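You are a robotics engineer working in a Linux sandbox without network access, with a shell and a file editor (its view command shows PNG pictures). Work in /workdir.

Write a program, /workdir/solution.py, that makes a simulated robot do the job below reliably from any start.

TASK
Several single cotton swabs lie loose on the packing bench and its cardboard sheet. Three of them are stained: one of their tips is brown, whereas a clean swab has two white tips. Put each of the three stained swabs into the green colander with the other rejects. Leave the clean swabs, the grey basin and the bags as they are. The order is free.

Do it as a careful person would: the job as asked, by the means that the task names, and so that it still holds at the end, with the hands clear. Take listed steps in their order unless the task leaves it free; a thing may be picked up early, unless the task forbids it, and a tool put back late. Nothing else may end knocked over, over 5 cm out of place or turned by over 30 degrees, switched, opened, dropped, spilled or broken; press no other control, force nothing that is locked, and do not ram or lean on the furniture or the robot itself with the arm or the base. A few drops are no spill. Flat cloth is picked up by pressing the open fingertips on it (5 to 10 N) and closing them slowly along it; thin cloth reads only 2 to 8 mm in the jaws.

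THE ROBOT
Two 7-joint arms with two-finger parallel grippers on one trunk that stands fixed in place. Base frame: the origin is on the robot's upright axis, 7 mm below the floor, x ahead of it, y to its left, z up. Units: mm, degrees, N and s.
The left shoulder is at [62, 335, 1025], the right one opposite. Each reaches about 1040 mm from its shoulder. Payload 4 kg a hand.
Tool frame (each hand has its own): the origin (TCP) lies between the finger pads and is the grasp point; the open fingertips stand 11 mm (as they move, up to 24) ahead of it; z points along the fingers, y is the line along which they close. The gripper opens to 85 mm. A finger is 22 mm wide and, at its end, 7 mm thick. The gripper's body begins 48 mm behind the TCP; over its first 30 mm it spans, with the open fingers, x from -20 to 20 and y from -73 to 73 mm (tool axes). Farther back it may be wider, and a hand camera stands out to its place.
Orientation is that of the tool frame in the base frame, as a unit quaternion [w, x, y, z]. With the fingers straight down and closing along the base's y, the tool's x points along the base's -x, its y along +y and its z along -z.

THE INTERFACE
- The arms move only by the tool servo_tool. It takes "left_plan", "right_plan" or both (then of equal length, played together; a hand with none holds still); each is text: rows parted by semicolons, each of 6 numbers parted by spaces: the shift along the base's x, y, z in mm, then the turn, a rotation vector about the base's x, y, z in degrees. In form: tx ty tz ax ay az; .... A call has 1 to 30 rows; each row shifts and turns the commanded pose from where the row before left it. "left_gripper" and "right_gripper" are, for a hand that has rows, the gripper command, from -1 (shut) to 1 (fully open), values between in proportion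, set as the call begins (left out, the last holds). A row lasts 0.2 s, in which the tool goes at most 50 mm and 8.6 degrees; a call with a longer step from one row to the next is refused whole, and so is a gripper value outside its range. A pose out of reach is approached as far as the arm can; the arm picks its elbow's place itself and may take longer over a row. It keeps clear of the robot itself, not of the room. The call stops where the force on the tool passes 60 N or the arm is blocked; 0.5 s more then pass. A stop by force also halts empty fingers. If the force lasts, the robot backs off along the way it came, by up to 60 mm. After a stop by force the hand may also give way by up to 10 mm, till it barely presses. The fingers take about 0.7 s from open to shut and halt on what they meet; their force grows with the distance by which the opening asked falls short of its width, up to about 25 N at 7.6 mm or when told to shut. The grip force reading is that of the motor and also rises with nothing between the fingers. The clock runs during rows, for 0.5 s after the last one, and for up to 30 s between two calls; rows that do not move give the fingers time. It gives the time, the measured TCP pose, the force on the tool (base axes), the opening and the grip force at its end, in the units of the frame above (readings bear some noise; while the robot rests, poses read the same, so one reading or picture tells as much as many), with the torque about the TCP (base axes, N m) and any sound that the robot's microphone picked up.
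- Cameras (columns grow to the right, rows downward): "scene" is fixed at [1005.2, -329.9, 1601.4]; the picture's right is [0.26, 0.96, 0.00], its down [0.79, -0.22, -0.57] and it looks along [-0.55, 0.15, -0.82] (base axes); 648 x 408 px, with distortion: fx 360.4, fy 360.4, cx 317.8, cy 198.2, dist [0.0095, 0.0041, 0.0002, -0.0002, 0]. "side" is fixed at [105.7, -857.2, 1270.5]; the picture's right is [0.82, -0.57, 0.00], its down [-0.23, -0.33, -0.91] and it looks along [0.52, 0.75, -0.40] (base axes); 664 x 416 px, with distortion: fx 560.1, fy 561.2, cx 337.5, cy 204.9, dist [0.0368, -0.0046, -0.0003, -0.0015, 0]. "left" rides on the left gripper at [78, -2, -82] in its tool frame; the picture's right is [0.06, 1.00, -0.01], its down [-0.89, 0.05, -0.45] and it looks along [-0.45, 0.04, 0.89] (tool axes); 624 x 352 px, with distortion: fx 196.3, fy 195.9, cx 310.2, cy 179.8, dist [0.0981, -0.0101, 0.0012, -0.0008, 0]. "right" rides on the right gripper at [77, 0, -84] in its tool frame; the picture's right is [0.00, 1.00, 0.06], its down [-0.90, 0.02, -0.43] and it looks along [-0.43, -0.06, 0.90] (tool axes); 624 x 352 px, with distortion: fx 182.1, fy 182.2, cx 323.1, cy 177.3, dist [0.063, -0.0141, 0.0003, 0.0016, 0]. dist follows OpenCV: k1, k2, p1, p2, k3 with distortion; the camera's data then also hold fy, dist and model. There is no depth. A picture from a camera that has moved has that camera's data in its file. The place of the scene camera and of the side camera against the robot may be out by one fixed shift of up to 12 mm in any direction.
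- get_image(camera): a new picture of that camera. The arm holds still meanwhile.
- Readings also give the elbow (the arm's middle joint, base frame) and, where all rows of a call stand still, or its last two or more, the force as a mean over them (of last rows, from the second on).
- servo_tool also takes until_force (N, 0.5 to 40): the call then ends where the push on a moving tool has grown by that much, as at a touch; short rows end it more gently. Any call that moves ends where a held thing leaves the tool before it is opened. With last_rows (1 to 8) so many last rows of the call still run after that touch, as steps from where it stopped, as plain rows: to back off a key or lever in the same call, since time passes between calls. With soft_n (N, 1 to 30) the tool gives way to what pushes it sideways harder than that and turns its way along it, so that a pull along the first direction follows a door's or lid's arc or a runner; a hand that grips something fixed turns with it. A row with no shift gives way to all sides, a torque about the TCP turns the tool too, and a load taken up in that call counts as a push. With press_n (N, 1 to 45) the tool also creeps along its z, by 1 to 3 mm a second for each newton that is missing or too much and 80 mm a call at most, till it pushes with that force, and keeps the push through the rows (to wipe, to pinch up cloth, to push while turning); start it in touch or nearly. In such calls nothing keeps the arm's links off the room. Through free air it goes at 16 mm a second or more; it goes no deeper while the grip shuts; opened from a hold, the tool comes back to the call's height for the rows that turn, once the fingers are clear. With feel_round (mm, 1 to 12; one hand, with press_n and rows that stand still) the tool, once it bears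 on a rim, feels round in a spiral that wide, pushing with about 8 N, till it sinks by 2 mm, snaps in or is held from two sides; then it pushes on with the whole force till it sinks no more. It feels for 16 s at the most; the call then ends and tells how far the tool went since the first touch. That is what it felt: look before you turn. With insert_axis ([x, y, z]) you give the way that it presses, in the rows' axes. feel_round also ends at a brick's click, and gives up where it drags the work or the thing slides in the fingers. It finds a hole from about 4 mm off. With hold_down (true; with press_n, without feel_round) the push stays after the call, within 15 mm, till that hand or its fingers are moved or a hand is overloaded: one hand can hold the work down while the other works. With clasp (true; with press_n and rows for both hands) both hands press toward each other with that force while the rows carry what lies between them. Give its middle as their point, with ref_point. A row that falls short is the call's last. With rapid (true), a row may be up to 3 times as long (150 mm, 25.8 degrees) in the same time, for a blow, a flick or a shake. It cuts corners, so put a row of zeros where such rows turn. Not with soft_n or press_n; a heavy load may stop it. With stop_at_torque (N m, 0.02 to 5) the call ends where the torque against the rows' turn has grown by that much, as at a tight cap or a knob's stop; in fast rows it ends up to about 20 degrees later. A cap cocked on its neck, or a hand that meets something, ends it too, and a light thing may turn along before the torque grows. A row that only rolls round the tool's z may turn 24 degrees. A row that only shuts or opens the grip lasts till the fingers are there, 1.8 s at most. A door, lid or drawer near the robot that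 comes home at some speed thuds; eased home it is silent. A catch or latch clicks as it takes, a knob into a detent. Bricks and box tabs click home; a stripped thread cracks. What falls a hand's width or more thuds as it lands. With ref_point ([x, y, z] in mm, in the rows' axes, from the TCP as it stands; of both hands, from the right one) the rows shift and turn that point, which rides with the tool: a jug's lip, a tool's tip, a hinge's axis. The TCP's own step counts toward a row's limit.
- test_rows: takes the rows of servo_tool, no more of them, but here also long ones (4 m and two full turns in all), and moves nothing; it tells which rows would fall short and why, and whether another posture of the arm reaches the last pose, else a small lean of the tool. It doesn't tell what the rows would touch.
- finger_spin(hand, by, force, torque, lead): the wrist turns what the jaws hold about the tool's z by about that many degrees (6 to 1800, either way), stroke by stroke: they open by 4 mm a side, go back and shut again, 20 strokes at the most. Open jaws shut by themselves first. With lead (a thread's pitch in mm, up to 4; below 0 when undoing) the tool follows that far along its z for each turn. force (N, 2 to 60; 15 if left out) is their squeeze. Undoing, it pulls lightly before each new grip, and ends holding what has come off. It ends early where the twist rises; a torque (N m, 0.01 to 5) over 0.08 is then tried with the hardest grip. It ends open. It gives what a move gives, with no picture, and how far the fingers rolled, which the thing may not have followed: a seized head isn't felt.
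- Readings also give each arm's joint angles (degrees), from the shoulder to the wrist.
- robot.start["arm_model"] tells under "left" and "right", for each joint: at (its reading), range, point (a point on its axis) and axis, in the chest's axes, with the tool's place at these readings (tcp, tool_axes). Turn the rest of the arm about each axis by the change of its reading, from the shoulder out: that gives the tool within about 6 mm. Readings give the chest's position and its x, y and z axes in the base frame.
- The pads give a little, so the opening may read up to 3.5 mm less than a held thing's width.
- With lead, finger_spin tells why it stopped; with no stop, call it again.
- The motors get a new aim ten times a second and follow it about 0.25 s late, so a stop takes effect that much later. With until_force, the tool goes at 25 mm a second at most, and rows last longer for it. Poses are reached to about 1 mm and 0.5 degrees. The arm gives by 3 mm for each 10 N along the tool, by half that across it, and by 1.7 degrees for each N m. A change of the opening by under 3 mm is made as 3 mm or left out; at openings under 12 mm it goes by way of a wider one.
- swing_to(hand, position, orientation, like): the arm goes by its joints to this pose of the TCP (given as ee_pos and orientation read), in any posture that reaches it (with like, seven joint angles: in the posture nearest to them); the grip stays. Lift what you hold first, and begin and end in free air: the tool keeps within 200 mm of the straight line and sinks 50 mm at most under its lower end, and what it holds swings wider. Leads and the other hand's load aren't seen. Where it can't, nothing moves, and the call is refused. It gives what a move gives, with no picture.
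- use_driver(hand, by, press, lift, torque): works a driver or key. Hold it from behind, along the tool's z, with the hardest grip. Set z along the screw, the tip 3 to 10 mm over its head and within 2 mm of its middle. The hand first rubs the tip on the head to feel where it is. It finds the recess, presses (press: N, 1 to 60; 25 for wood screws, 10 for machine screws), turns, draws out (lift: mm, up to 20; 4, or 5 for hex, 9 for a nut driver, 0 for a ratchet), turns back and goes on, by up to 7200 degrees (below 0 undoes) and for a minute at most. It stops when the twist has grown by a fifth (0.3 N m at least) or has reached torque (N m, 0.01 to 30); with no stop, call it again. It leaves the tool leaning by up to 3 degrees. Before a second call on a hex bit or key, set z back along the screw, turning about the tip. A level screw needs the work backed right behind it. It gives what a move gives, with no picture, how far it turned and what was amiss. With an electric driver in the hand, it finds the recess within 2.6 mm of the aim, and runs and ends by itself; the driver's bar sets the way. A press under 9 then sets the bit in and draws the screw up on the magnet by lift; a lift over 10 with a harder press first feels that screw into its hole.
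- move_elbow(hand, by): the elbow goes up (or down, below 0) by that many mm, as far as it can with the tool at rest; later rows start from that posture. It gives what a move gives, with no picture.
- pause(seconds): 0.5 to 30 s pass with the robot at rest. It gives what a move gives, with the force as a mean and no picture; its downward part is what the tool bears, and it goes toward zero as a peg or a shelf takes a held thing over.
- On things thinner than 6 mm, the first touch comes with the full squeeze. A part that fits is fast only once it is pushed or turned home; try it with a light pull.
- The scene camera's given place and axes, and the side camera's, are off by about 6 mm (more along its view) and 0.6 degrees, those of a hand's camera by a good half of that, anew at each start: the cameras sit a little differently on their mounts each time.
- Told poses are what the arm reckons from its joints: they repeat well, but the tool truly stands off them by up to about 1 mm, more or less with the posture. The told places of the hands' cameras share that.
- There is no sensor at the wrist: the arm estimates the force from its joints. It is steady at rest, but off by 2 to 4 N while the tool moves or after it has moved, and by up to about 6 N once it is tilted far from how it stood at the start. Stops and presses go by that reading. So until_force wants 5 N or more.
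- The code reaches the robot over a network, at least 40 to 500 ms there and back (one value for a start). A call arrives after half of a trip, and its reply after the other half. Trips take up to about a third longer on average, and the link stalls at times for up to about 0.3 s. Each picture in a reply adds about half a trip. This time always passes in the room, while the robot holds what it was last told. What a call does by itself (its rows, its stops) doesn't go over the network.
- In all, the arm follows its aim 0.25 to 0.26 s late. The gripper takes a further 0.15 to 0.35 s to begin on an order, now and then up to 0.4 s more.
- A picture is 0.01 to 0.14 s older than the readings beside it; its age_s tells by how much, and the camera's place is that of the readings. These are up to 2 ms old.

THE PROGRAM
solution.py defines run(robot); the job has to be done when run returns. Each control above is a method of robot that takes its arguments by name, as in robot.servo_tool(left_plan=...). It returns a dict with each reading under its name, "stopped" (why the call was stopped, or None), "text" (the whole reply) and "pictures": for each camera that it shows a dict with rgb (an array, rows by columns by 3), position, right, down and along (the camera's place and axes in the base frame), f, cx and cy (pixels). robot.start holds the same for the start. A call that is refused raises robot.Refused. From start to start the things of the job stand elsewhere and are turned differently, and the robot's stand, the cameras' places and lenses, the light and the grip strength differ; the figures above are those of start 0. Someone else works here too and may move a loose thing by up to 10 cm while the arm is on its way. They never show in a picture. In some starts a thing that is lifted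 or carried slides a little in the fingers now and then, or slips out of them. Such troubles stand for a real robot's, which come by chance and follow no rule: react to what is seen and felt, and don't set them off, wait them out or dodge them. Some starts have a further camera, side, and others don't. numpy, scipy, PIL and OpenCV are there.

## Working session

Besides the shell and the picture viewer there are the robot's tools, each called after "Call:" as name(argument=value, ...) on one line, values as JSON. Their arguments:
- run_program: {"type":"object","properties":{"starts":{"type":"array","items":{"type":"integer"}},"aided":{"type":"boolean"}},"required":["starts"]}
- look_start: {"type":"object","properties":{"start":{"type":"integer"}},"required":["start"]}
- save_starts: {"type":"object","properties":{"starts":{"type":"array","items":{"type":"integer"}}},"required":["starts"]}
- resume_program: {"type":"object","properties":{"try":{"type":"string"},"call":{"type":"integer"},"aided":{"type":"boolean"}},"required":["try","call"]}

Start 0 reads:
time: 0.0
left_ee_pos: [542.7, 26.9, 1082.4]
left_orientation: [0.0, 0.0, 1.0, 0.0]
left_ft_force: [0.0, 0.0, 0.0]
left_torque: [0.0, 0.0, 0.0]
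left_width: 85.1
left_grasp_force: 0.0
left_joint angles: [26.5, 38.6, -14.3, 45.5, 8.9, 96.7, 143.3]
left_elbow: [295.9, 219.0, 1355.1]
right_ee_pos: [481.1, -423.9, 1005.5]
right_orientation: [0.0, 0.0, 1.0, 0.0]
right_ft_force: [0.0, 0.0, 0.0]
right_torque: [0.0, 0.0, 0.0]
right_width: 85.1
right_grasp_force: 0.1
right_joint angles: [29.9, 28.2, 65.2, 92.8, -26.2, 76.1, -140.8]
right_elbow: [240.9, -235.9, 1393.0]
chest position: [-0.0, 0.1, 1024.8]
chest axes: [[1.0, 0.0003, 0.0], [-0.0003, 1.0, 0.0], [0.0, 0.0, 1.0]]
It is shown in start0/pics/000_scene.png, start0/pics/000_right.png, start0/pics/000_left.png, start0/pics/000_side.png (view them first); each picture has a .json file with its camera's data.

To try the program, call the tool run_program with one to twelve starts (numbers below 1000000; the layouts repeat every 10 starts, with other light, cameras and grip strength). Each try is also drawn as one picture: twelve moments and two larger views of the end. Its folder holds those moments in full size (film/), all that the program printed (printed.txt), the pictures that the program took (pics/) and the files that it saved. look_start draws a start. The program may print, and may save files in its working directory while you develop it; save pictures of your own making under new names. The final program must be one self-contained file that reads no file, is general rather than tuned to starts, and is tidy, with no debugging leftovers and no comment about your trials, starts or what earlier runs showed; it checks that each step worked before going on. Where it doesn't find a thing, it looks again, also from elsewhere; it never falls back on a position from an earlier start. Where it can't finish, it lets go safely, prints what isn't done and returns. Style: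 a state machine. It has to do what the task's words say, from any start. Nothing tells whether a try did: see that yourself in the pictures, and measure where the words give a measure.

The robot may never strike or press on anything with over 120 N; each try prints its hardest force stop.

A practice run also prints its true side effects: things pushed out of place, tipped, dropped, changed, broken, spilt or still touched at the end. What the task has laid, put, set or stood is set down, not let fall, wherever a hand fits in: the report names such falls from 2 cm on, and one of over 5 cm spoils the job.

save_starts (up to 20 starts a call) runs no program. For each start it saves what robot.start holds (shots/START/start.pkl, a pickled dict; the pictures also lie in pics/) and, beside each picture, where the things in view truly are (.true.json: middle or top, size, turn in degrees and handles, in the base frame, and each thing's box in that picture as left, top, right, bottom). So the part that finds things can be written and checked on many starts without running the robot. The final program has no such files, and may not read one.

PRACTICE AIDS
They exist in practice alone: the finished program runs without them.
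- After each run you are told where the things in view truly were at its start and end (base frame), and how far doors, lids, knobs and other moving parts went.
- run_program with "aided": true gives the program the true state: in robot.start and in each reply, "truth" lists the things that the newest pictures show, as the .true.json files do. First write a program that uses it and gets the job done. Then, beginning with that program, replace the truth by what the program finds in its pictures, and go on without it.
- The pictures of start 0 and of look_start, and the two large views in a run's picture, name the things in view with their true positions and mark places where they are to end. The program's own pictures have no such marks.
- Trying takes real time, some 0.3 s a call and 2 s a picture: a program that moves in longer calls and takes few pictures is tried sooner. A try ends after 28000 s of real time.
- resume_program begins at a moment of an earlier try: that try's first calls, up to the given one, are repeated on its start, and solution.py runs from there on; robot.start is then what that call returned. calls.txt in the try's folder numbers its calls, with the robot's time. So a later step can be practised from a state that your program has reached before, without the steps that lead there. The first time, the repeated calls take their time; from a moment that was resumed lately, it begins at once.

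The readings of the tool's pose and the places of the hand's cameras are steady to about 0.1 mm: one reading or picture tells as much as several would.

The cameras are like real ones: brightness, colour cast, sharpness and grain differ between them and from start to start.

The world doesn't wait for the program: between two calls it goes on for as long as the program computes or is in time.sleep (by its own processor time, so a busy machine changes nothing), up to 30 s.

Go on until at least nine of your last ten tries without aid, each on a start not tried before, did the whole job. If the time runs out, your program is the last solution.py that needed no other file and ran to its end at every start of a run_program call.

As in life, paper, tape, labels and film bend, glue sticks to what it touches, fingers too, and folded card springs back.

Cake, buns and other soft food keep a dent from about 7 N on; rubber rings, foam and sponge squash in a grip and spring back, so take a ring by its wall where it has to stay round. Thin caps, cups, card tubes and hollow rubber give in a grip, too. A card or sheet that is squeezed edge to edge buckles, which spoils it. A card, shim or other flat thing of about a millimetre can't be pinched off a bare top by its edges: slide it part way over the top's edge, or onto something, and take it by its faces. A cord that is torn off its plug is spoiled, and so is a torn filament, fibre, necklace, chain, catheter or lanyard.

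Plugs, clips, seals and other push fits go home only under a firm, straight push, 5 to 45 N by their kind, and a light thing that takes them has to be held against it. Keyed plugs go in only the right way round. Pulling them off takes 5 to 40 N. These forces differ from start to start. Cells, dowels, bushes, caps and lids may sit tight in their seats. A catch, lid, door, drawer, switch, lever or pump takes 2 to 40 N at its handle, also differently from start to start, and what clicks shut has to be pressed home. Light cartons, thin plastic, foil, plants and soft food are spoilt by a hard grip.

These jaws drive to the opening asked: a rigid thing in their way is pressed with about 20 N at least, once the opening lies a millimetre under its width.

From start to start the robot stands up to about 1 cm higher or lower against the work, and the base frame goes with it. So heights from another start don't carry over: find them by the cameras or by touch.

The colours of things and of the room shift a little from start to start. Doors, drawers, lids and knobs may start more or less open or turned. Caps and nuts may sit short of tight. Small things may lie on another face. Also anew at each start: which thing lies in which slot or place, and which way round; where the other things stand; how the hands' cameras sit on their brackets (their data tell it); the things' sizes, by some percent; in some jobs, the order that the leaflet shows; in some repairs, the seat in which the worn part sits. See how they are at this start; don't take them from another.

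```bash
cd /workdir && ls -laR . | head -50 && cat start0/pics/*.json
```

```text
.:
total 16
drwxr-xr-x  4 agent agent 4096 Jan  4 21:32 .
drwxr-xr-x 22 root  root  4096 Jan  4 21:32 ..
drwxr-xr-x  2 agent agent 4096 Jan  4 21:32 pics
drwxr-xr-x  3 agent agent 4096 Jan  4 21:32 start0

./pics:
total 8
drwxr-xr-x 2 agent agent 4096 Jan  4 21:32 .
drwxr-xr-x 4 agent agent 4096 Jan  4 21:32 ..

./start0:
total 12
drwxr-xr-x 3 agent agent 4096 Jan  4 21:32 .
drwxr-xr-x 4 agent agent 4096 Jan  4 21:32 ..
drwxr-xr-x 2 agent agent 4096 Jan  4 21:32 pics

./start0/pics:
total 1556
drwxr-xr-x 2 agent agent   4096 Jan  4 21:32 .
drwxr-xr-x 3 agent agent   4096 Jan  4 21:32 ..
-rw-r--r-- 1 agent agent    273 Jan  1  1970 000_left.json
-rw-r--r-- 1 agent agent 362199 Jan  1  1970 000_left.png
-rw-r--r-- 1 agent agent    274 Jan  1  1970 000_right.json
-rw-r--r-- 1 agent agent 392192 Jan  1  1970 000_right.png
-rw-r--r-- 1 agent agent    274 Jan  1  1970 000_scene.json
-rw-r--r-- 1 agent agent 441156 Jan  1  1970 000_scene.png
-rw-r--r-- 1 agent agent    277 Jan  1  1970 000_side.json
-rw-r--r-- 1 agent agent 368234 Jan  1  1970 000_side.png
{"position": [463.5, 24.8, 1164.9], "right": [-0.0619, 0.998, 0.0121], "down": [0.8913, 0.0498, 0.4507], "along": [0.4493, 0.0388, -0.8926], "f": 196.3, "cx": 310.2, "cy": 179.8, "fy": 195.9, "dist": [0.0981, -0.0101, 0.0012, -0.0008, 0], "model": "radial", "age_s": 0.022}{"position": [404.1, -424.9, 1089.5], "right": [0.0049, 0.998, -0.0627], "down": [0.9047, 0.0223, 0.4256], "along": [0.4262, -0.0587, -0.9028], "f": 182.1, "cx": 323.1, "cy": 177.3, "fy": 182.2, "dist": [0.063, -0.0141, 0.0003, 0.0016, 0], "model": "radial", "age_s": 0.026}{"position": [1005.2, -329.9, 1601.4], "right": [0.264, 0.9645, 0.0], "down": [0.7919, -0.2167, -0.5709],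 "along": [-0.5506, 0.1507, -0.8211], "f": 360.4, "cx": 317.8, "cy": 198.2, "fy": 360.4, "dist": [0.0095, 0.0041, 0.0002, -0.0002, 0], "model": "radial", "age_s": 0.063}{"position": [105.7, -857.2, 1270.5], "right": [0.8213, -0.5705, 0.0], "down": [-0.2308, -0.3322, -0.9145], "along": [0.5218, 0.7511, -0.4045], "f": 560.1, "cx": 337.5, "cy": 204.9, "fy": 561.2, "dist": [0.0368, -0.0046, -0.0003, -0.0015, 0], "model": "radial", "age_s": 0.111}
```

View /workdir/start0/pics/000_scene.png

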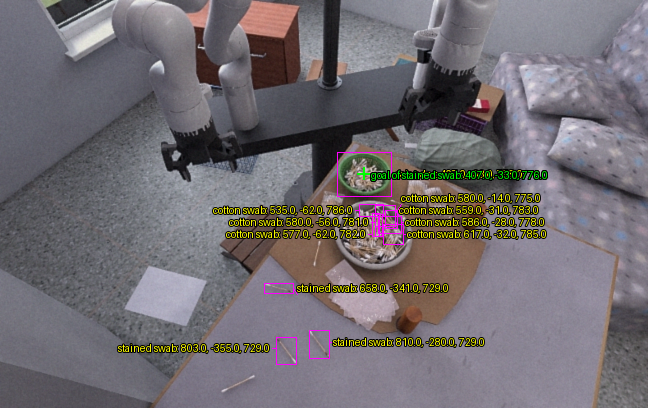

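View /workdir/start0/pics/000_right.png

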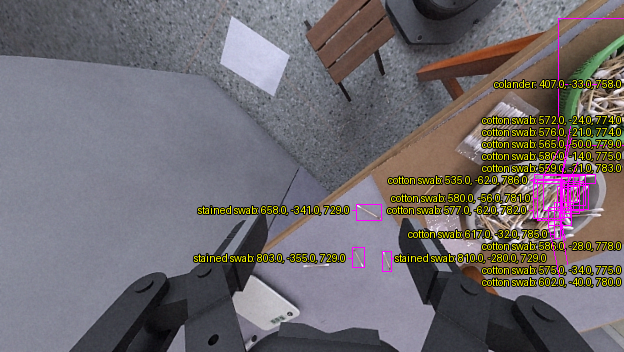

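View /workdir/start0/pics/000_left.png

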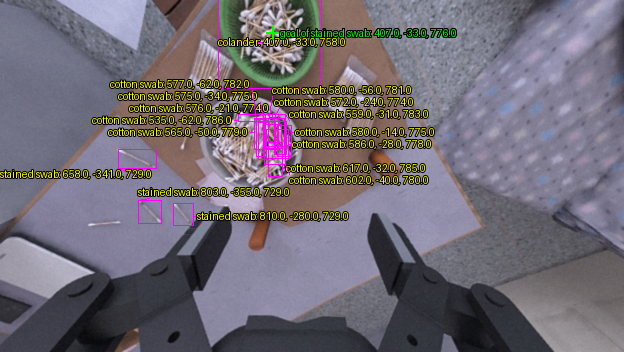

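View /workdir/start0/pics/000_side.png

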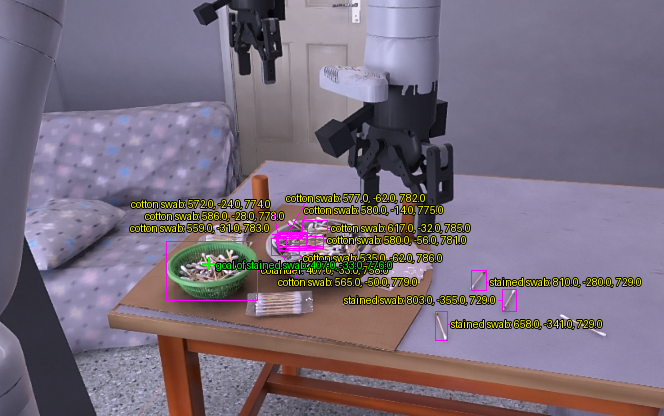

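Call:
save_starts(starts=[0,1,2,3,4,5,6,7,8,9,10,11,12,13,14,15,16,17,18,19])

```text
shots/0: start.pkl, pics/000_scene.true.json, pics/000_right.true.json, pics/000_left.true.json, pics/000_side.true.json
shots/1: start.pkl, pics/000_scene.true.json, pics/000_right.true.json, pics/000_left.true.json, pics/000_side.true.json
shots/2: start.pkl, pics/000_scene.true.json, pics/000_right.true.json, pics/000_left.true.json, pics/000_side.true.json
shots/3: start.pkl, pics/000_scene.true.json, pics/000_right.true.json, pics/000_left.true.json, pics/000_side.true.json
shots/4: start.pkl, pics/000_scene.true.json, pics/000_right.true.json, pics/000_left.true.json, pics/000_side.true.json
start 5: the simulator could not run this start; take another
shots/6: start.pkl, pics/000_scene.true.json, pics/000_right.true.json, pics/000_left.true.json, pics/000_side.true.json
shots/7: start.pkl, pics/000_scene.true.json, pics/000_right.true.json, pics/000_left.true.json, pics/000_side.true.json
shots/8: start.pkl, pics/000_scene.true.json, pics/000_right.true.json, pics/000_left.true.json, pics/000_side.true.json
shots/9: start.pkl, pics/000_scene.true.json, pics/000_right.true.json, pics/000_left.true.json, pics/000_side.true.json
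shots/10: start.pkl, pics/000_scene.true.json, pics/000_right.true.json, pics/000_left.true.json, pics/000_side.true.json
shots/11: start.pkl, pics/000_scene.true.json, pics/000_right.true.json, pics/000_left.true.json, pics/000_side.true.json
shots/12: start.pkl, pics/000_scene.true.json, pics/000_right.true.json, pics/000_left.true.json, pics/000_side.true.json
shots/13: start.pkl, pics/000_scene.true.json, pics/000_right.true.json, pics/000_left.true.json, pics/000_side.true.json
shots/14: start.pkl, pics/000_scene.true.json, pics/000_right.true.json, pics/000_left.true.json, pics/000_side.true.json
start 15: the simulator could not run this start; take another
shots/16: start.pkl, pics/000_scene.true.json, pics/000_right.true.json, pics/000_left.true.json, pics/000_side.true.json
shots/17: start.pkl, pics/000_scene.true.json, pics/000_right.true.json, pics/000_left.true.json, pics/000_side.true.json
shots/18: start.pkl, pics/000_scene.true.json, pics/000_right.true.json, pics/000_left.true.json, pics/000_side.true.json
shots/19: start.pkl, pics/000_scene.true.json, pics/000_right.true.json, pics/000_left.true.json, pics/000_side.true.json
```

```bash
cd /workdir && ls shots/0 shots/0/pics && cat shots/0/pics/000_scene.true.json && python3 -c "
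import pickle
d=pickle.load(open('shots/0/start.pkl','rb'))
for k,v in d.items():
    if k=='pictures':
        for c,p in v.items():
            print(c,{a:(b if a!='rgb' else (b.shape,b.dtype)) for a,b in p.items()})
    else: print(k,repr(v))
"; nproc; python3 -c "import cv2,scipy,numpy;print(cv2.__version__,scipy.__version__,numpy.__version__)"; pip list 2>/dev/null
```

```text
shots/0:
pics
start.pkl

shots/0/pics:
000_left.json
000_left.png
000_left.true.json
000_right.json
000_right.png
000_right.true.json
000_scene.json
000_scene.png
000_scene.true.json
000_side.json
000_side.png
000_side.true.json
{"time_s": 0.0, "things": [{"name": "stained swab", "centre": [803.0, -355.0, 729.0], "size": [74.0, 5.0, 5.0], "yaw": -155.0, "tilt": 0, "foot_top_z": [727.0, 732.0], "box": [276, 337, 296, 364]}, {"name": "colander", "centre": [407.0, -33.0, 758.0], "size": [152.0, 152.0, 54.0], "yaw": -47.0, "tilt": 0, "foot_top_z": [731.0, 785.0], "box": [337, 152, 391, 196]}, {"name": "stained swab", "centre": [810.0, -280.0, 729.0], "size": [74.0, 5.0, 5.0], "yaw": 23.0, "tilt": 0, "foot_top_z": [727.0, 732.0], "box": [309, 330, 329, 358]}, {"name": "stained swab", "centre": [658.0, -341.0, 729.0], "size": [74.0, 5.0, 5.0], "yaw": 59.0, "tilt": 0, "foot_top_z": [727.0, 732.0], "box": [264, 283, 293, 293]}, {"name": "cotton swab", "centre": [559.0, -31.0, 783.0], "size": [74.0, 5.0, 5.0], "yaw": -154.0, "tilt": 37, "foot_top_z": [771.0, 795.0], "box": [375, 205, 395, 226]}, {"name": "cotton swab", "centre": [535.0, -62.0, 786.0], "size": [74.0, 5.0, 5.0], "yaw": -79.0, "tilt": 56, "foot_top_z": [781.0, 791.0], "box": [359, 204, 383, 216]}, {"name": "cotton swab", "centre": [586.0, -28.0, 778.0], "size": [74.0, 5.0, 5.0], "yaw": 36.0, "tilt": 112, "foot_top_z": [772.0, 784.0], "box":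 [378, 216, 401, 233]}, {"name": "cotton swab", "centre": [580.0, -14.0, 775.0], "size": [74.0, 5.0, 5.0], "yaw": -161.0, "tilt": 53, "foot_top_z": [760.0, 790.0], "box": [385, 210, 397, 228]}, {"name": "cotton swab", "centre": [617.0, -32.0, 785.0], "size": [74.0, 5.0, 5.0], "yaw": -161.0, "tilt": 10, "foot_top_z": [778.0, 791.0], "box": [383, 224, 403, 244]}, {"name": "cotton swab", "centre": [565.0, -50.0, 779.0], "size": [74.0, 5.0, 5.0], "yaw": -38.0, "tilt": 22, "foot_top_z": [763.0, 795.0]}, {"name": "cotton swab", "centre": [576.0, -21.0, 774.0], "size": [74.0, 5.0, 5.0], "yaw": -166.0, "tilt": 36, "foot_top_z": [764.0, 784.0]}, {"name": "cotton swab", "centre": [572.0, -24.0, 774.0], "size": [74.0, 5.0, 5.0], "yaw": -168.0, "tilt": 24, "foot_top_z": [770.0, 777.0]}, {"name": "cotton swab", "centre": [575.0, -34.0, 775.0], "size": [74.0, 5.0, 5.0], "yaw": -154.0, "tilt": 149, "foot_top_z": [755.0, 796.0]}, {"name": "cotton swab", "centre": [580.0, -56.0, 781.0], "size": [74.0, 5.0, 5.0], "yaw": -13.0, "tilt": 146, "foot_top_z": [771.0, 791.0], "box": [375, 214, 382, 236]}, {"name": "cotton swab", "centre": [577.0, -62.0, 782.0], "size": [74.0, 5.0, 5.0], "yaw": -9.0, "tilt": 5, "foot_top_z": [776.0, 788.0], "box": [372, 213, 379, 236]}, {"name": "cotton swab", "centre": [602.0, -40.0, 780.0], "size": [74.0, 5.0, 5.0], "yaw": 51.0, "tilt": 11, "foot_top_z": [771.0, 790.0]}]}stopped None
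text 'time: 0.0\nleft_ee_pos: [542.7, 26.9, 1082.4]\nleft_orientation: [0.0, 0.0, 1.0, 0.0]\nleft_ft_force: [0.0, 0.0, 0.0]\nleft_torque: [0.0, 0.0, 0.0]\nleft_width: 85.1\nleft_grasp_force: 0.0\nleft_joint angles: [26.5, 38.6, -14.3, 45.5, 8.9, 96.7, 143.3]\nleft_elbow: [295.9, 219.0, 1355.1]\nright_ee_pos: [481.1, -423.9, 1005.5]\nright_orientation: [0.0, 0.0, 1.0, 0.0]\nright_ft_force: [0.0, 0.0, 0.0]\nright_torque: [0.0, 0.0, 0.0]\nright_width: 85.1\nright_grasp_force: 0.1\nright_joint angles: [29.9, 28.2, 65.2, 92.8, -26.2, 76.1, -140.8]\nright_elbow: [240.9, -235.9, 1393.0]\nchest position: [-0.0, 0.1, 1024.8]\nchest axes: [[1.0, 0.0003, 0.0], [-0.0003, 1.0, 0.0], [0.0, 0.0, 1.0]]'
time 0.0
left_ee_pos [542.7, 26.9, 1082.4]
left_orientation [0.0, 0.0, 1.0, 0.0]
left_ft_force [0.0, 0.0, 0.0]
left_torque [0.0, 0.0, 0.0]
left_width 85.1
left_grasp_force 0.0
left_joint angles [26.5, 38.6, -14.3, 45.5, 8.9, 96.7, 143.3]
left_elbow [295.9, 219.0, 1355.1]
right_ee_pos [481.1, -423.9, 1005.5]
right_orientation [0.0, 0.0, 1.0, 0.0]
right_ft_force [0.0, 0.0, 0.0]
right_torque [0.0, 0.0, 0.0]
right_width 85.1
right_grasp_force 0.1
right_joint angles [29.9, 28.2, 65.2, 92.8, -26.2, 76.1, -140.8]
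right_elbow [240.9, -235.9, 1393.0]
chest position [-0.0, 0.1, 1024.8]
chest axes [[1.0, 0.0003, 0.0], [-0.0003, 1.0, 0.0], [0.0, 0.0, 1.0]]
scene {'position': array([1005.2, -329.9, 1601.4]), 'right': array([0.264 , 0.9645, 0.    ]), 'down': array([ 0.7919, -0.2167, -0.5709]), 'along': array([-0.5506,  0.1507, -0.8211]), 'f': 360.4, 'cx': 317.8, 'cy': 198.2, 'fy': 360.4, 'dist': array([ 0.0095,  0.0041,  0.0002, -0.0002,  0.    ]), 'model': 'radial', 'age_s': 0.063, 'rgb': ((408, 648, 3), dtype('uint8'))}
right {'position': array([ 404.1, -424.9, 1089.5]), 'right': array([ 0.0049,  0.998 , -0.0627]), 'down': array([0.9047, 0.0223, 0.4256]), 'along': array([ 0.4262, -0.0587, -0.9028]), 'f': 182.1, 'cx': 323.1, 'cy': 177.3, 'fy': 182.2, 'dist': array([ 0.063 , -0.0141,  0.0003,  0.0016,  0.    ]), 'model': 'radial', 'age_s': 0.026, 'rgb': ((352, 624, 3), dtype('uint8'))}
left {'position': array([ 463.5,   24.8, 1164.9]), 'right': array([-0.0619,  0.998 ,  0.0121]), 'down': array([0.8913, 0.0498, 0.4507]), 'along': array([ 0.4493,  0.0388, -0.8926]), 'f': 196.3, 'cx': 310.2, 'cy': 179.8, 'fy': 195.9, 'dist': array([ 0.0981, -0.0101,  0.0012, -0.0008,  0.    ]), 'model': 'radial', 'age_s': 0.022, 'rgb': ((352, 624, 3), dtype('uint8'))}
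side {'position': array([ 105.7, -857.2, 1270.5]), 'right': array([ 0.8213, -0.5705,  0.    ]), 'down': array([-0.2308, -0.3322, -0.9145]), 'along': array([ 0.5218,  0.7511, -0.4045]), 'f': 560.1, 'cx': 337.5, 'cy': 204.9, 'fy': 561.2, 'dist': array([ 0.0368, -0.0046, -0.0003, -0.0015,  0.    ]), 'model': 'radial', 'age_s': 0.111, 'rgb': ((416, 664, 3), dtype('uint8'))}
arm_model {'left': {'at': [26.48, 38.61, -14.27, 45.53, 8.89, 96.66, 143.31], 'range': [[-175.0, 175.0], [-126.0, 126.0], [-175.0, 175.0], [2.0, 145.0], [-175.0, 175.0], [-117.0, 117.0], [-175.0, 175.0]], 'point': [[60.0, 330.0, -128.4], [62.4, 334.8, 0.0], [182.7, 282.0, 164.4], [296.4, 218.5, 329.8], [458.6, 89.8, 354.9], [542.8, 26.8, 367.2], [542.7, 26.7, 199.7]], 'axis': [[0.0, 0.0, -1.0], [0.4458, 0.8951, 0.0], [0.5585, -0.2782, 0.7815], [0.6045, 0.7816, -0.1538], [0.7966, -0.5933, 0.1159], [0.5974, 0.802, -0.0003], [-0.0002, -0.0002, -1.0]], 'slides': [False, False, False, False, False, False, False], 'tcp': [542.7, 26.6, 57.7], 'tool_axes': [[-1.0, -0.0001, 0.0002], [-0.0001, 1.0, -0.0002], [-0.0002, -0.0002, -1.0]]}, 'right': {'at': [29.9, 28.16, 65.22, 92.76, -26.19, 76.13, -140.78], 'range': [[-175.0, 175.0], [-126.0, 126.0], [-175.0, 175.0], [2.0, 145.0], [-175.0, 175.0], [-117.0, 117.0], [-175.0, 175.0]], 'point': [[60.0, -330.0, -128.4], [62.7, -334.7, 0.0], [151.9, -290.7, 185.5], [241.1, -236.3, 368.2], [401.0, -359.3, 315.4], [480.8, -424.2, 290.0], [480.9, -424.0, 122.6]], 'axis': [[0.0, 0.0, 1.0], [-0.4985, 0.8669, 0.0], [-0.4092, -0.2353, -0.8816], [0.4849, 0.7624, -0.4285], [-0.7524, 0.6134, 0.24], [0.6319, 0.7751, -0.0002], [0.0003, 0.0, 1.0]], 'slides': [False, False, False, False, False, False, False], 'tcp': [480.8, -424.0, -19.5], 'tool_axes': [[-1.0, -0.0005, 0.0003], [-0.0005,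 1.0, 0.0], [-0.0003, 0.0, -1.0]]}}
2
4.12.0 1.16.1 2.3.5
```

```bash
cd /workdir && cat > tools.py <<'E'
import pickle, json, glob, numpy as np, cv2
def load(s): return pickle.load(open(f'shots/{s}/start.pkl','rb'))
def truth(s):
    out={}
    for f in glob.glob(f'shots/{s}/pics/*.true.json'):
        for t in json.load(open(f))['things']:
            out[(t['name'],tuple(t['centre']))]=t
    return list(out.values())
E
python3 -c "
from tools import *
S=[s for s in range(20) if s%10!=5]
for s in S:
    d=load(s)
    print(s,d['left_ee_pos'],d['right_ee_pos'],d['pictures']['scene']['position'],d['pictures']['scene']['f'],d['pictures']['scene']['rgb'].shape, d['pictures']['right']['f'],d['pictures']['right']['rgb'].shape, d['pictures'].get('side',{}).get('position'))
    for t in truth(s):
        if t['name']!='cotton swab' or t['centre'][2]<750: print('    ',t['name'],t['centre'],t['size'],t['yaw'],t['tilt'],t['foot_top_z'])
for cam in ['scene','side']:
  ims=[cv2.resize(load(s)['pictures'][cam]['rgb'],(648,408)) for s in S[:9]]
  m=np.vstack([np.hstack(ims[i:i+3]) for i in (0,3,6)])
  cv2.imwrite(f'm_{cam}.png',m[...,::-1])
"
```

```text
0 [542.7, 26.9, 1082.4] [481.1, -423.9, 1005.5] [1005.2 -329.9 1601.4] 360.4 (408, 648, 3) 182.1 (352, 624, 3) [ 105.7 -857.2 1270.5]
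     stained swab [803.0, -355.0, 729.0] [74.0, 5.0, 5.0] -155.0 0 [727.0, 732.0]
     colander [407.0, -33.0, 758.0] [152.0, 152.0, 54.0] -47.0 0 [731.0, 785.0]
     stained swab [810.0, -280.0, 729.0] [74.0, 5.0, 5.0] 23.0 0 [727.0, 732.0]
     stained swab [658.0, -341.0, 729.0] [74.0, 5.0, 5.0] 59.0 0 [727.0, 732.0]
1 [542.8, 15.5, 1066.3] [482.4, -462.6, 1037.0] [ 932.  -560.9 1593.3] 337.2 (408, 648, 3) 185.4 (352, 624, 3) [1546.   304.4 1398.2]
     stained swab [805.0, -423.0, 715.0] [74.0, 5.0, 5.0] -163.0 0 [713.0, 718.0]
     colander [370.0, 21.0, 744.0] [152.0, 152.0, 54.0] -49.0 0 [717.0, 771.0]
     stained swab [756.0, -242.0, 715.0] [74.0, 5.0, 5.0] 21.0 0 [713.0, 718.0]
     stained swab [562.0, -301.0, 715.0] [74.0, 5.0, 5.0] 77.0 0 [713.0, 718.0]
     one-tipped swab [525.0, -37.0, 770.0] [72.0, 5.0, 5.0] -22.0 55 [762.0, 778.0]
2 [376.0, -10.9, 1077.8] [428.3, -487.5, 1093.3] [1041.1 -509.6 1598.1] 349.9 (408, 648, 3) 171.3 (352, 624, 3) [ -150.3 -1265.8  1313.2]
     stained swab [814.0, -486.0, 717.0] [74.0, 5.0, 5.0] -1.0 0 [715.0, 720.0]
     colander [356.0, 11.0, 746.0] [152.0, 152.0, 54.0] -49.0 0 [719.0, 773.0]
     stained swab [751.0, -248.0, 717.0] [74.0, 5.0, 5.0] 21.0 0 [715.0, 720.0]
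     stained swab [572.0, -314.0, 717.0] [74.0, 5.0, 5.0] 64.0 0 [715.0, 720.0]
     one-tipped swab [394.0, 13.0, 758.0] [72.0, 5.0, 5.0] 74.0 22 [755.0, 762.0]
     lopsided swab [391.0, 11.0, 758.0] [74.0, 7.0, 6.0] 62.0 134 [749.0, 767.0]
     lopsided swab [365.0, 1.0, 756.0] [74.0, 7.0, 6.0] 131.0 122 [741.0, 770.0]
     lopsided swab [367.0, 18.0, 758.0] [74.0, 7.0, 6.0] 96.0 104 [751.0, 765.0]
     lopsided swab [354.0, 32.0, 759.0] [74.0, 7.0, 6.0] 77.0 100 [755.0, 764.0]
     lopsided swab [376.0, 31.0, 758.0] [74.0, 7.0, 6.0] -13.0 25 [751.0, 764.0]
     lopsided swab [352.0, -6.0, 754.0] [74.0, 7.0, 6.0] 73.0 74 [744.0, 764.0]
     lopsided swab [361.0, 5.0, 755.0] [74.0, 7.0, 6.0] -35.0 127 [745.0, 766.0]
     lopsided swab [380.0, 23.0, 756.0] [74.0, 7.0, 6.0] 110.0 106 [752.0, 760.0]
     lopsided swab [389.0, 6.0, 752.0] [74.0, 7.0, 6.0] 98.0 84 [740.0, 765.0]
     lopsided swab [344.0, 27.0, 756.0] [74.0, 7.0, 6.0] 119.0 88 [747.0, 764.0]
3 [538.6, 71.9, 1075.0] [504.4, -413.0, 1086.4] [1097.1 -574.  1535.1] 338.6 (408, 648, 3) 213.9 (352, 624, 3) [1079.7  512.2 1269.2]
     stained swab [912.0, -358.0, 723.0] [74.0, 5.0, 5.0] -10.0 0 [721.0, 726.0]
     colander [414.0, 19.0, 752.0] [152.0, 152.0, 54.0] -50.0 0 [725.0, 779.0]
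     stained swab [804.0, -249.0, 723.0] [74.0, 5.0, 5.0] 20.0 0 [721.0, 726.0]
     stained swab [623.0, -308.0, 723.0] [74.0, 5.0, 5.0] 50.0 0 [721.0, 726.0]
4 [375.4, -18.4, 1033.4] [446.5, -440.6, 1074.7] [1315.1 -242.1 1399.5] 487.0 (408, 648, 3) 193.8 (352, 624, 3) [ 722.3  684.3 1185. ]
     stained swab [793.0, -511.0, 729.0] [74.0, 5.0, 5.0] 144.0 0 [726.0, 731.0]
     colander [400.0, 34.0, 757.0] [152.0, 152.0, 54.0] -49.0 0 [730.0, 784.0]
     stained swab [792.0, -230.0, 729.0] [74.0, 5.0, 5.0] 21.0 0 [726.0, 731.0]
     stained swab [633.0, -314.0, 729.0] [74.0, 5.0, 5.0] 82.0 0 [726.0, 731.0]
     lopsided swab [408.0, 24.0, 767.0] [74.0, 7.0, 6.0] 130.0 122 [753.0, 782.0]
     lopsided swab [395.0, 17.0, 765.0] [74.0, 7.0, 6.0] 72.0 74 [755.0, 775.0]
     one-tipped swab [393.0, -6.0, 766.0] [72.0, 5.0, 5.0] -5.0 27 [752.0, 781.0]
     lopsided swab [368.0, 29.0, 765.0] [74.0, 7.0, 6.0] -64.0 9 [760.0, 769.0]
     lopsided swab [363.0, 23.0, 763.0] [74.0, 7.0, 6.0] 109.0 74 [743.0, 783.0]
     lopsided swab [405.0, 28.0, 767.0] [74.0, 7.0, 6.0] -35.0 127 [756.0, 777.0]
     lopsided swab [411.0, 40.0, 769.0] [74.0, 7.0, 6.0] 95.0 104 [762.0, 776.0]
     one-tipped swab [438.0, 35.0, 769.0] [72.0, 5.0, 5.0] 73.0 22 [766.0, 773.0]
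     lopsided swab [395.0, 8.0, 760.0] [74.0, 7.0, 6.0] 139.0 144 [747.0, 773.0]
     lopsided swab [367.0, 20.0, 760.0] [74.0, 7.0, 6.0] -64.0 128 [747.0, 773.0]
     lopsided swab [398.0, 55.0, 771.0] [74.0, 7.0, 6.0] 77.0 100 [766.0, 775.0]
     lopsided swab [366.0, 8.0, 758.0] [74.0, 7.0, 6.0] 146.0 67 [736.0, 780.0]
6 [376.2, -6.1, 1033.7] [440.0, -412.3, 1073.5] [ 845.3  431.3 1497.4] 552.7 (408, 648, 3) 174.2 (352, 624, 3) [1220.   804.3 1224.9]
     stained swab [736.0, -406.0, 731.0] [74.0, 5.0, 5.0] 83.0 0 [728.0, 733.0]
     colander [372.0, 43.0, 759.0] [152.0, 152.0, 54.0] -52.0 0 [732.0, 786.0]
     stained swab [754.0, -236.0, 731.0] [74.0, 5.0, 5.0] 18.0 0 [728.0, 733.0]
     stained swab [580.0, -290.0, 731.0] [74.0, 5.0, 5.0] 52.0 0 [728.0, 733.0]
     lopsided swab [380.0, 32.0, 769.0] [74.0, 7.0, 6.0] 128.0 122 [755.0, 784.0]
     one-tipped swab [410.0, 43.0, 772.0] [72.0, 5.0, 5.0] 71.0 22 [768.0, 775.0]
     lopsided swab [367.0, 26.0, 767.0] [74.0, 7.0, 6.0] 70.0 74 [757.0, 778.0]
     lopsided swab [407.0, 41.0, 771.0] [74.0, 7.0, 6.0] 59.0 134 [762.0, 780.0]
     lopsided swab [384.0, 49.0, 771.0] [74.0, 7.0, 6.0] 93.0 104 [764.0, 778.0]
     lopsided swab [377.0, 36.0, 769.0] [74.0, 7.0, 6.0] -38.0 127 [758.0, 779.0]
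     one-tipped swab [364.0, 3.0, 769.0] [72.0, 5.0, 5.0] -7.0 27 [754.0, 783.0]
     lopsided swab [371.0, 64.0, 773.0] [74.0, 7.0, 6.0] 74.0 100 [769.0, 777.0]
     lopsided swab [366.0, 17.0, 762.0] [74.0, 7.0, 6.0] 137.0 144 [750.0, 775.0]
     lopsided swab [405.0, 36.0, 766.0] [74.0, 7.0, 6.0] 95.0 84 [753.0, 778.0]
     lopsided swab [393.0, 62.0, 771.0] [74.0, 7.0, 6.0] -16.0 25 [765.0, 777.0]
     lopsided swab [340.0, 40.0, 767.0] [74.0, 7.0, 6.0] -66.0 9 [762.0, 772.0]
7 [524.5, 142.6, 1020.6] [487.0, -358.1, 1006.3] [1236.9 -178.2 1336.4] 413.0 (408, 648, 3) 182.8 (352, 624, 3) [ 943.7  639.1 1168.8]
     stained swab [797.0, -279.0, 716.0] [74.0, 5.0, 5.0] 31.0 0 [713.0, 718.0]
     colander [358.0, 97.0, 744.0] [152.0, 152.0, 54.0] -40.0 0 [717.0, 771.0]
     stained swab [790.0, -96.0, 716.0] [74.0, 5.0, 5.0] 30.0 0 [713.0, 718.0]
     stained swab [628.0, -196.0, 716.0] [74.0, 5.0, 5.0] 78.0 0 [713.0, 718.0]
8 [533.8, 100.9, 1008.9] [451.5, -303.4, 1090.8] [1084.3 -232.5 1542.8] 392.3 (408, 648, 3) 187.9 (352, 624, 3) [ 114.2 -805.9 1246.5]
     stained swab [759.0, -354.0, 720.0] [74.0, 5.0, 5.0] 84.0 0 [717.0, 722.0]
     colander [372.0, 58.0, 748.0] [152.0, 152.0, 54.0] -42.0 0 [721.0, 775.0]
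     stained swab [794.0, -149.0, 720.0] [74.0, 5.0, 5.0] 28.0 0 [717.0, 722.0]
     stained swab [612.0, -222.0, 720.0] [74.0, 5.0, 5.0] 66.0 0 [717.0, 722.0]
9 [534.0, 99.8, 1015.4] [404.7, -217.9, 1087.6] [ 955.7  449.7 1451.2] 547.3 (408, 648, 3) 165.9 (352, 624, 3) [  -2.2 -681.9 1179.5]
     stained swab [800.0, -187.0, 726.0] [74.0, 5.0, 5.0] 169.0 0 [724.0, 729.0]
     colander [408.0, 83.0, 755.0] [152.0, 152.0, 54.0] -41.0 0 [728.0, 782.0]
     stained swab [836.0, -117.0, 726.0] [74.0, 5.0, 5.0] 29.0 0 [724.0, 729.0]
     stained swab [700.0, -198.0, 726.0] [74.0, 5.0, 5.0] 84.0 0 [724.0, 729.0]
     one-tipped swab [577.0, 49.0, 781.0] [72.0, 5.0, 5.0] -14.0 54 [774.0, 789.0]
10 [375.3, 20.1, 1014.5] [514.2, -420.9, 1066.4] [1037.4  -23.6 1589. ] 549.4 (408, 648, 3) 202.2 (352, 624, 3) [1111.5 -682.9 1223.1]
     stained swab [803.0, -355.0, 729.0] [74.0, 5.0, 5.0] -155.0 0 [727.0, 732.0]
     colander [407.0, -33.0, 758.0] [152.0, 152.0, 54.0] -47.0 0 [731.0, 785.0]
     stained swab [810.0, -280.0, 729.0] [74.0, 5.0, 5.0] 23.0 0 [727.0, 732.0]
     stained swab [658.0, -341.0, 729.0] [74.0, 5.0, 5.0] 59.0 0 [727.0, 732.0]
     lopsided swab [404.0, -12.0, 771.0] [74.0, 7.0, 6.0] 79.0 100 [767.0, 776.0]
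     lopsided swab [395.0, -17.0, 767.0] [74.0, 7.0, 6.0] 121.0 88 [759.0, 776.0]
     lopsided swab [418.0, -26.0, 770.0] [74.0, 7.0, 6.0] 97.0 104 [763.0, 777.0]
     one-tipped swab [405.0, -9.0, 761.0] [72.0, 5.0, 5.0] 21.0 27 [748.0, 774.0]
     lopsided swab [426.0, -12.0, 770.0] [74.0, 7.0, 6.0] -11.0 25 [763.0, 776.0]
     lopsided swab [393.0, -7.0, 763.0] [74.0, 7.0, 6.0] 22.0 2 [760.0, 766.0]
     one-tipped swab [384.0, -15.0, 765.0] [72.0, 5.0, 5.0] 54.0 104 [760.0, 769.0]
     lopsided swab [431.0, -20.0, 768.0] [74.0, 7.0, 6.0] 112.0 106 [764.0, 772.0]
     lopsided swab [416.0, -43.0, 768.0] [74.0, 7.0, 6.0] 132.0 122 [753.0, 782.0]
     one-tipped swab [396.0, -7.0, 761.0] [72.0, 5.0, 5.0] 34.0 165 [757.0, 764.0]
     lopsided swab [371.0, -45.0, 764.0] [74.0, 7.0, 6.0] 112.0 74 [744.0, 784.0]
     lopsided swab [407.0, -11.0, 762.0] [74.0, 7.0, 6.0] 49.0 65 [749.0, 774.0]
11 [376.2, 9.6, 988.3] [477.7, -465.3, 1088.9] [ 986.8 -591.8 1534.1] 343.2 (408, 648, 3) 189.4 (352, 624, 3) [ 814.6  658.6 1123.8]
     stained swab [805.0, -423.0, 715.0] [74.0, 5.0, 5.0] -163.0 0 [713.0, 718.0]
     colander [370.0, 21.0, 744.0] [152.0, 152.0, 54.0] -49.0 0 [717.0, 771.0]
     stained swab [756.0, -242.0, 715.0] [74.0, 5.0, 5.0] 21.0 0 [713.0, 718.0]
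     stained swab [562.0, -301.0, 715.0] [74.0, 5.0, 5.0] 77.0 0 [713.0, 718.0]
     lopsided swab [379.0, 12.0, 754.0] [74.0, 7.0, 6.0] 128.0 123 [739.0, 768.0]
     lopsided swab [381.0, 28.0, 755.0] [74.0, 7.0, 6.0] 95.0 100 [749.0, 761.0]
     lopsided swab [368.0, 42.0, 757.0] [74.0, 7.0, 6.0] 78.0 87 [752.0, 761.0]
     one-tipped swab [408.0, 23.0, 755.0] [72.0, 5.0, 5.0] 74.0 17 [752.0, 759.0]
     lopsided swab [404.0, 21.0, 755.0] [74.0, 7.0, 6.0] 62.0 134 [746.0, 764.0]
     lopsided swab [366.0, 5.0, 752.0] [74.0, 7.0, 6.0] 72.0 77 [742.0, 762.0]
     lopsided swab [375.0, 15.0, 753.0] [74.0, 7.0, 6.0] -36.0 128 [743.0, 763.0]
     lopsided swab [390.0, 42.0, 755.0] [74.0, 7.0, 6.0] -14.0 17 [749.0, 761.0]
     lopsided swab [394.0, 34.0, 753.0] [74.0, 7.0, 6.0] 109.0 98 [749.0, 757.0]
     lopsided swab [358.0, 37.0, 753.0] [74.0, 7.0, 6.0] 118.0 83 [745.0, 762.0]
     lopsided swab [403.0, 16.0, 750.0] [74.0, 7.0, 6.0] 98.0 76 [737.0, 762.0]
     lopsided swab [338.0, 17.0, 751.0] [74.0, 7.0, 6.0] -64.0 3 [746.0, 756.0]
12 [376.2, -18.0, 1023.3] [515.1, -559.7, 1009.4] [ 996.1  404.7 1412.7] 490.7 (408, 648, 3) 180.8 (352, 624, 3) [ 194.2  684.9 1061.6]
     stained swab [814.0, -486.0, 717.0] [74.0, 5.0, 5.0] -1.0 0 [715.0, 720.0]
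     colander [356.0, 11.0, 746.0] [152.0, 152.0, 54.0] -49.0 0 [719.0, 773.0]
     stained swab [751.0, -248.0, 717.0] [74.0, 5.0, 5.0] 21.0 0 [715.0, 720.0]
     stained swab [572.0, -314.0, 717.0] [74.0, 5.0, 5.0] 64.0 0 [715.0, 720.0]
     one-tipped swab [394.0, 13.0, 758.0] [72.0, 5.0, 5.0] 74.0 22 [755.0, 762.0]
     lopsided swab [365.0, 1.0, 756.0] [74.0, 7.0, 6.0] 131.0 122 [741.0, 770.0]
     lopsided swab [391.0, 11.0, 758.0] [74.0, 7.0, 6.0] 62.0 134 [749.0, 767.0]
     lopsided swab [367.0, 18.0, 758.0] [74.0, 7.0, 6.0] 96.0 104 [751.0, 765.0]
     lopsided swab [352.0, -6.0, 754.0] [74.0, 7.0, 6.0] 73.0 74 [744.0, 764.0]
     lopsided swab [354.0, 32.0, 759.0] [74.0, 7.0, 6.0] 77.0 100 [755.0, 764.0]
     lopsided swab [361.0, 5.0, 755.0] [74.0, 7.0, 6.0] -35.0 127 [745.0, 766.0]
     lopsided swab [376.0, 31.0, 758.0] [74.0, 7.0, 6.0] -13.0 25 [751.0, 764.0]
     lopsided swab [389.0, 6.0, 752.0] [74.0, 7.0, 6.0] 98.0 84 [740.0, 765.0]
     lopsided swab [380.0, 23.0, 756.0] [74.0, 7.0, 6.0] 110.0 106 [752.0, 760.0]
     one-tipped swab [350.0, -29.0, 755.0] [72.0, 5.0, 5.0] -4.0 27 [741.0, 770.0]
13 [374.8, 33.8, 1018.0] [492.5, -388.2, 1019.1] [ 868.4  518.1 1468.2] 519.6 (408, 648, 3) 193.3 (352, 624, 3) [ 246.5  669.4 1237.8]
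     stained swab [912.0, -358.0, 723.0] [74.0, 5.0, 5.0] -10.0 0 [721.0, 726.0]
     colander [414.0, 19.0, 752.0] [152.0, 152.0, 54.0] -50.0 0 [725.0, 779.0]
     stained swab [804.0, -249.0, 723.0] [74.0, 5.0, 5.0] 20.0 0 [721.0, 726.0]
     stained swab [623.0, -308.0, 723.0] [74.0, 5.0, 5.0] 50.0 0 [721.0, 726.0]
     lopsided swab [413.0, 40.0, 765.0] [74.0, 7.0, 6.0] 76.0 100 [761.0, 770.0]
     lopsided swab [403.0, 35.0, 762.0] [74.0, 7.0, 6.0] 118.0 88 [753.0, 770.0]
     lopsided swab [426.0, 25.0, 764.0] [74.0, 7.0, 6.0] 94.0 104 [757.0, 771.0]
     lopsided swab [378.0, 8.0, 758.0] [74.0, 7.0, 6.0] 109.0 74 [738.0, 778.0]
     lopsided swab [423.0, 9.0, 762.0] [74.0, 7.0, 6.0] 129.0 122 [747.0, 776.0]
     lopsided swab [383.0, 15.0, 759.0] [74.0, 7.0, 6.0] -65.0 9 [755.0, 764.0]
     one-tipped swab [393.0, 38.0, 759.0] [72.0, 5.0, 5.0] 51.0 104 [754.0, 764.0]
     lopsided swab [410.0, 2.0, 760.0] [74.0, 7.0, 6.0] 72.0 74 [750.0, 770.0]
     one-tipped swab [414.0, 42.0, 755.0] [72.0, 5.0, 5.0] 18.0 27 [743.0, 768.0]
     lopsided swab [434.0, 39.0, 764.0] [74.0, 7.0, 6.0] -14.0 25 [757.0, 770.0]
     lopsided swab [419.0, 12.0, 761.0] [74.0, 7.0, 6.0] -36.0 127 [751.0, 772.0]
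     lopsided swab [402.0, 45.0, 757.0] [74.0, 7.0, 6.0] 19.0 2 [754.0, 760.0]
14 [376.2, -0.6, 1018.8] [459.4, -392.6, 1079.6] [1094.7 -261.7 1659.9] 438.1 (408, 648, 3) 214.4 (352, 624, 3) [1003.9  579.  1205.8]
     stained swab [793.0, -511.0, 729.0] [74.0, 5.0, 5.0] 144.0 0 [726.0, 731.0]
     colander [400.0, 34.0, 757.0] [152.0, 152.0, 54.0] -49.0 0 [730.0, 784.0]
     stained swab [792.0, -230.0, 729.0] [74.0, 5.0, 5.0] 21.0 0 [726.0, 731.0]
     stained swab [633.0, -314.0, 729.0] [74.0, 5.0, 5.0] 82.0 0 [726.0, 731.0]
     lopsided swab [408.0, 24.0, 767.0] [74.0, 7.0, 6.0] 130.0 123 [753.0, 782.0]
     lopsided swab [395.0, 17.0, 765.0] [74.0, 7.0, 6.0] 72.0 73 [755.0, 775.0]
     lopsided swab [411.0, 40.0, 769.0] [74.0, 7.0, 6.0] 95.0 104 [762.0, 776.0]
     lopsided swab [363.0, 23.0, 763.0] [74.0, 7.0, 6.0] 110.0 74 [743.0, 783.0]
     lopsided swab [368.0, 29.0, 765.0] [74.0, 7.0, 6.0] -64.0 9 [760.0, 769.0]
     lopsided swab [398.0, 55.0, 771.0] [74.0, 7.0, 6.0] 77.0 100 [766.0, 775.0]
     one-tipped swab [393.0, -6.0, 767.0] [72.0, 5.0, 5.0] -5.0 27 [752.0, 781.0]
     lopsided swab [405.0, 27.0, 767.0] [74.0, 7.0, 6.0] -35.0 129 [756.0, 777.0]
     one-tipped swab [438.0, 35.0, 769.0] [72.0, 5.0, 5.0] 73.0 22 [766.0, 773.0]
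     lopsided swab [367.0, 20.0, 760.0] [74.0, 7.0, 6.0] -64.0 128 [747.0, 773.0]
     lopsided swab [395.0, 8.0, 760.0] [74.0, 7.0, 6.0] 139.0 144 [747.0, 773.0]
     lopsided swab [388.0, 50.0, 767.0] [74.0, 7.0, 6.0] 118.0 88 [759.0, 775.0]
16 [376.1, 9.6, 1056.0] [483.8, -399.1, 1031.3] [ 794.5  517.2 1456.6] 558.3 (408, 648, 3) 170.2 (352, 624, 3) [1324.3 -335.4 1103.7]
     stained swab [736.0, -406.0, 731.0] [74.0, 5.0, 5.0] 83.0 0 [728.0, 733.0]
     colander [372.0, 43.0, 759.0] [152.0, 152.0, 54.0] -52.0 0 [732.0, 786.0]
     stained swab [754.0, -236.0, 731.0] [74.0, 5.0, 5.0] 18.0 0 [728.0, 733.0]
     stained swab [580.0, -290.0, 731.0] [74.0, 5.0, 5.0] 52.0 0 [728.0, 733.0]
     lopsided swab [380.0, 32.0, 769.0] [74.0, 7.0, 6.0] 128.0 122 [755.0, 784.0]
     one-tipped swab [410.0, 43.0, 772.0] [72.0, 5.0, 5.0] 71.0 22 [768.0, 775.0]
     lopsided swab [384.0, 49.0, 771.0] [74.0, 7.0, 6.0] 93.0 104 [764.0, 778.0]
     lopsided swab [407.0, 41.0, 771.0] [74.0, 7.0, 6.0] 59.0 134 [762.0, 780.0]
     lopsided swab [367.0, 26.0, 767.0] [74.0, 7.0, 6.0] 70.0 74 [757.0, 778.0]
     lopsided swab [371.0, 64.0, 773.0] [74.0, 7.0, 6.0] 74.0 100 [769.0, 777.0]
     lopsided swab [377.0, 36.0, 769.0] [74.0, 7.0, 6.0] -38.0 127 [758.0, 779.0]
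     lopsided swab [393.0, 62.0, 771.0] [74.0, 7.0, 6.0] -16.0 25 [765.0, 777.0]
     lopsided swab [397.0, 54.0, 770.0] [74.0, 7.0, 6.0] 107.0 106 [765.0, 774.0]
     one-tipped swab [364.0, 3.0, 769.0] [72.0, 5.0, 5.0] -7.0 27 [754.0, 783.0]
     lopsided swab [405.0, 36.0, 766.0] [74.0, 7.0, 6.0] 95.0 84 [753.0, 778.0]
     lopsided swab [340.0, 40.0, 767.0] [74.0, 7.0, 6.0] -66.0 9 [762.0, 772.0]
17 [525.4, 138.7, 1031.6] [539.0, -400.0, 1030.6] [1056.6  307.  1460.3] 510.5 (408, 648, 3) 189.2 (352, 624, 3) [ 140.1  749.5 1045.2]
     stained swab [797.0, -279.0, 716.0] [74.0, 5.0, 5.0] 31.0 0 [713.0, 718.0]
     colander [358.0, 97.0, 744.0] [152.0, 152.0, 54.0] -40.0 0 [717.0, 771.0]
     stained swab [790.0, -96.0, 716.0] [74.0, 5.0, 5.0] 30.0 0 [713.0, 718.0]
     stained swab [628.0, -196.0, 716.0] [74.0, 5.0, 5.0] 78.0 0 [713.0, 718.0]
     one-tipped swab [528.0, 66.0, 771.0] [72.0, 5.0, 5.0] -13.0 54 [763.0, 778.0]
18 [453.5, 72.8, 1071.5] [438.2, -321.3, 1060.9] [ 980.2  651.1 1756.7] 543.2 (408, 648, 3) 234.7 (352, 624, 3) [1288.4    3.  1252.3]
     stained swab [759.0, -354.0, 720.0] [74.0, 5.0, 5.0] 84.0 0 [717.0, 722.0]
     colander [372.0, 58.0, 748.0] [152.0, 152.0, 54.0] -42.0 0 [721.0, 775.0]
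     stained swab [794.0, -149.0, 720.0] [74.0, 5.0, 5.0] 28.0 0 [717.0, 722.0]
     stained swab [612.0, -222.0, 720.0] [74.0, 5.0, 5.0] 66.0 0 [717.0, 722.0]
     one-tipped swab [537.0, 24.0, 774.0] [72.0, 5.0, 5.0] -15.0 55 [767.0, 782.0]
     lopsided swab [406.0, 63.0, 761.0] [74.0, 7.0, 6.0] 69.0 120 [750.0, 771.0]
     one-tipped swab [410.0, 65.0, 761.0] [72.0, 5.0, 5.0] 83.0 7 [758.0, 765.0]
19 [443.4, 122.0, 1098.4] [481.0, -319.2, 1007.6] [ 813.   542.6 1455.2] 569.4 (408, 648, 3) 182.9 (352, 624, 3) [1342.3  -51.9 1040.5]
     stained swab [800.0, -187.0, 726.0] [74.0, 5.0, 5.0] 169.0 0 [724.0, 729.0]
     colander [408.0, 83.0, 755.0] [152.0, 152.0, 54.0] -41.0 0 [728.0, 782.0]
     stained swab [836.0, -117.0, 726.0] [74.0, 5.0, 5.0] 29.0 0 [724.0, 729.0]
     stained swab [700.0, -197.0, 726.0] [74.0, 5.0, 5.0] 84.0 0 [724.0, 729.0]
     lopsided swab [403.0, 104.0, 768.0] [74.0, 7.0, 6.0] 85.0 100 [764.0, 773.0]
     lopsided swab [442.0, 88.0, 767.0] [74.0, 7.0, 6.0] 70.0 134 [757.0, 776.0]
     lopsided swab [424.0, 106.0, 767.0] [74.0, 7.0, 6.0] -5.0 25 [760.0, 773.0]
     lopsided swab [418.0, 91.0, 767.0] [74.0, 7.0, 6.0] 104.0 104 [760.0, 774.0]
     one-tipped swab [445.0, 90.0, 767.0] [72.0, 5.0, 5.0] 82.0 22 [764.0, 771.0]
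     lopsided swab [430.0, 99.0, 765.0] [74.0, 7.0, 6.0] 118.0 107 [761.0, 769.0]
     lopsided swab [418.0, 75.0, 765.0] [74.0, 7.0, 6.0] 139.0 123 [750.0, 779.0]
     lopsided swab [441.0, 83.0, 761.0] [74.0, 7.0, 6.0] 106.0 84 [749.0, 774.0]
     lopsided swab [394.0, 97.0, 764.0] [74.0, 7.0, 6.0] 127.0 88 [756.0, 773.0]
     lopsided swab [414.0, 78.0, 764.0] [74.0, 7.0, 6.0] -27.0 129 [754.0, 774.0]
```

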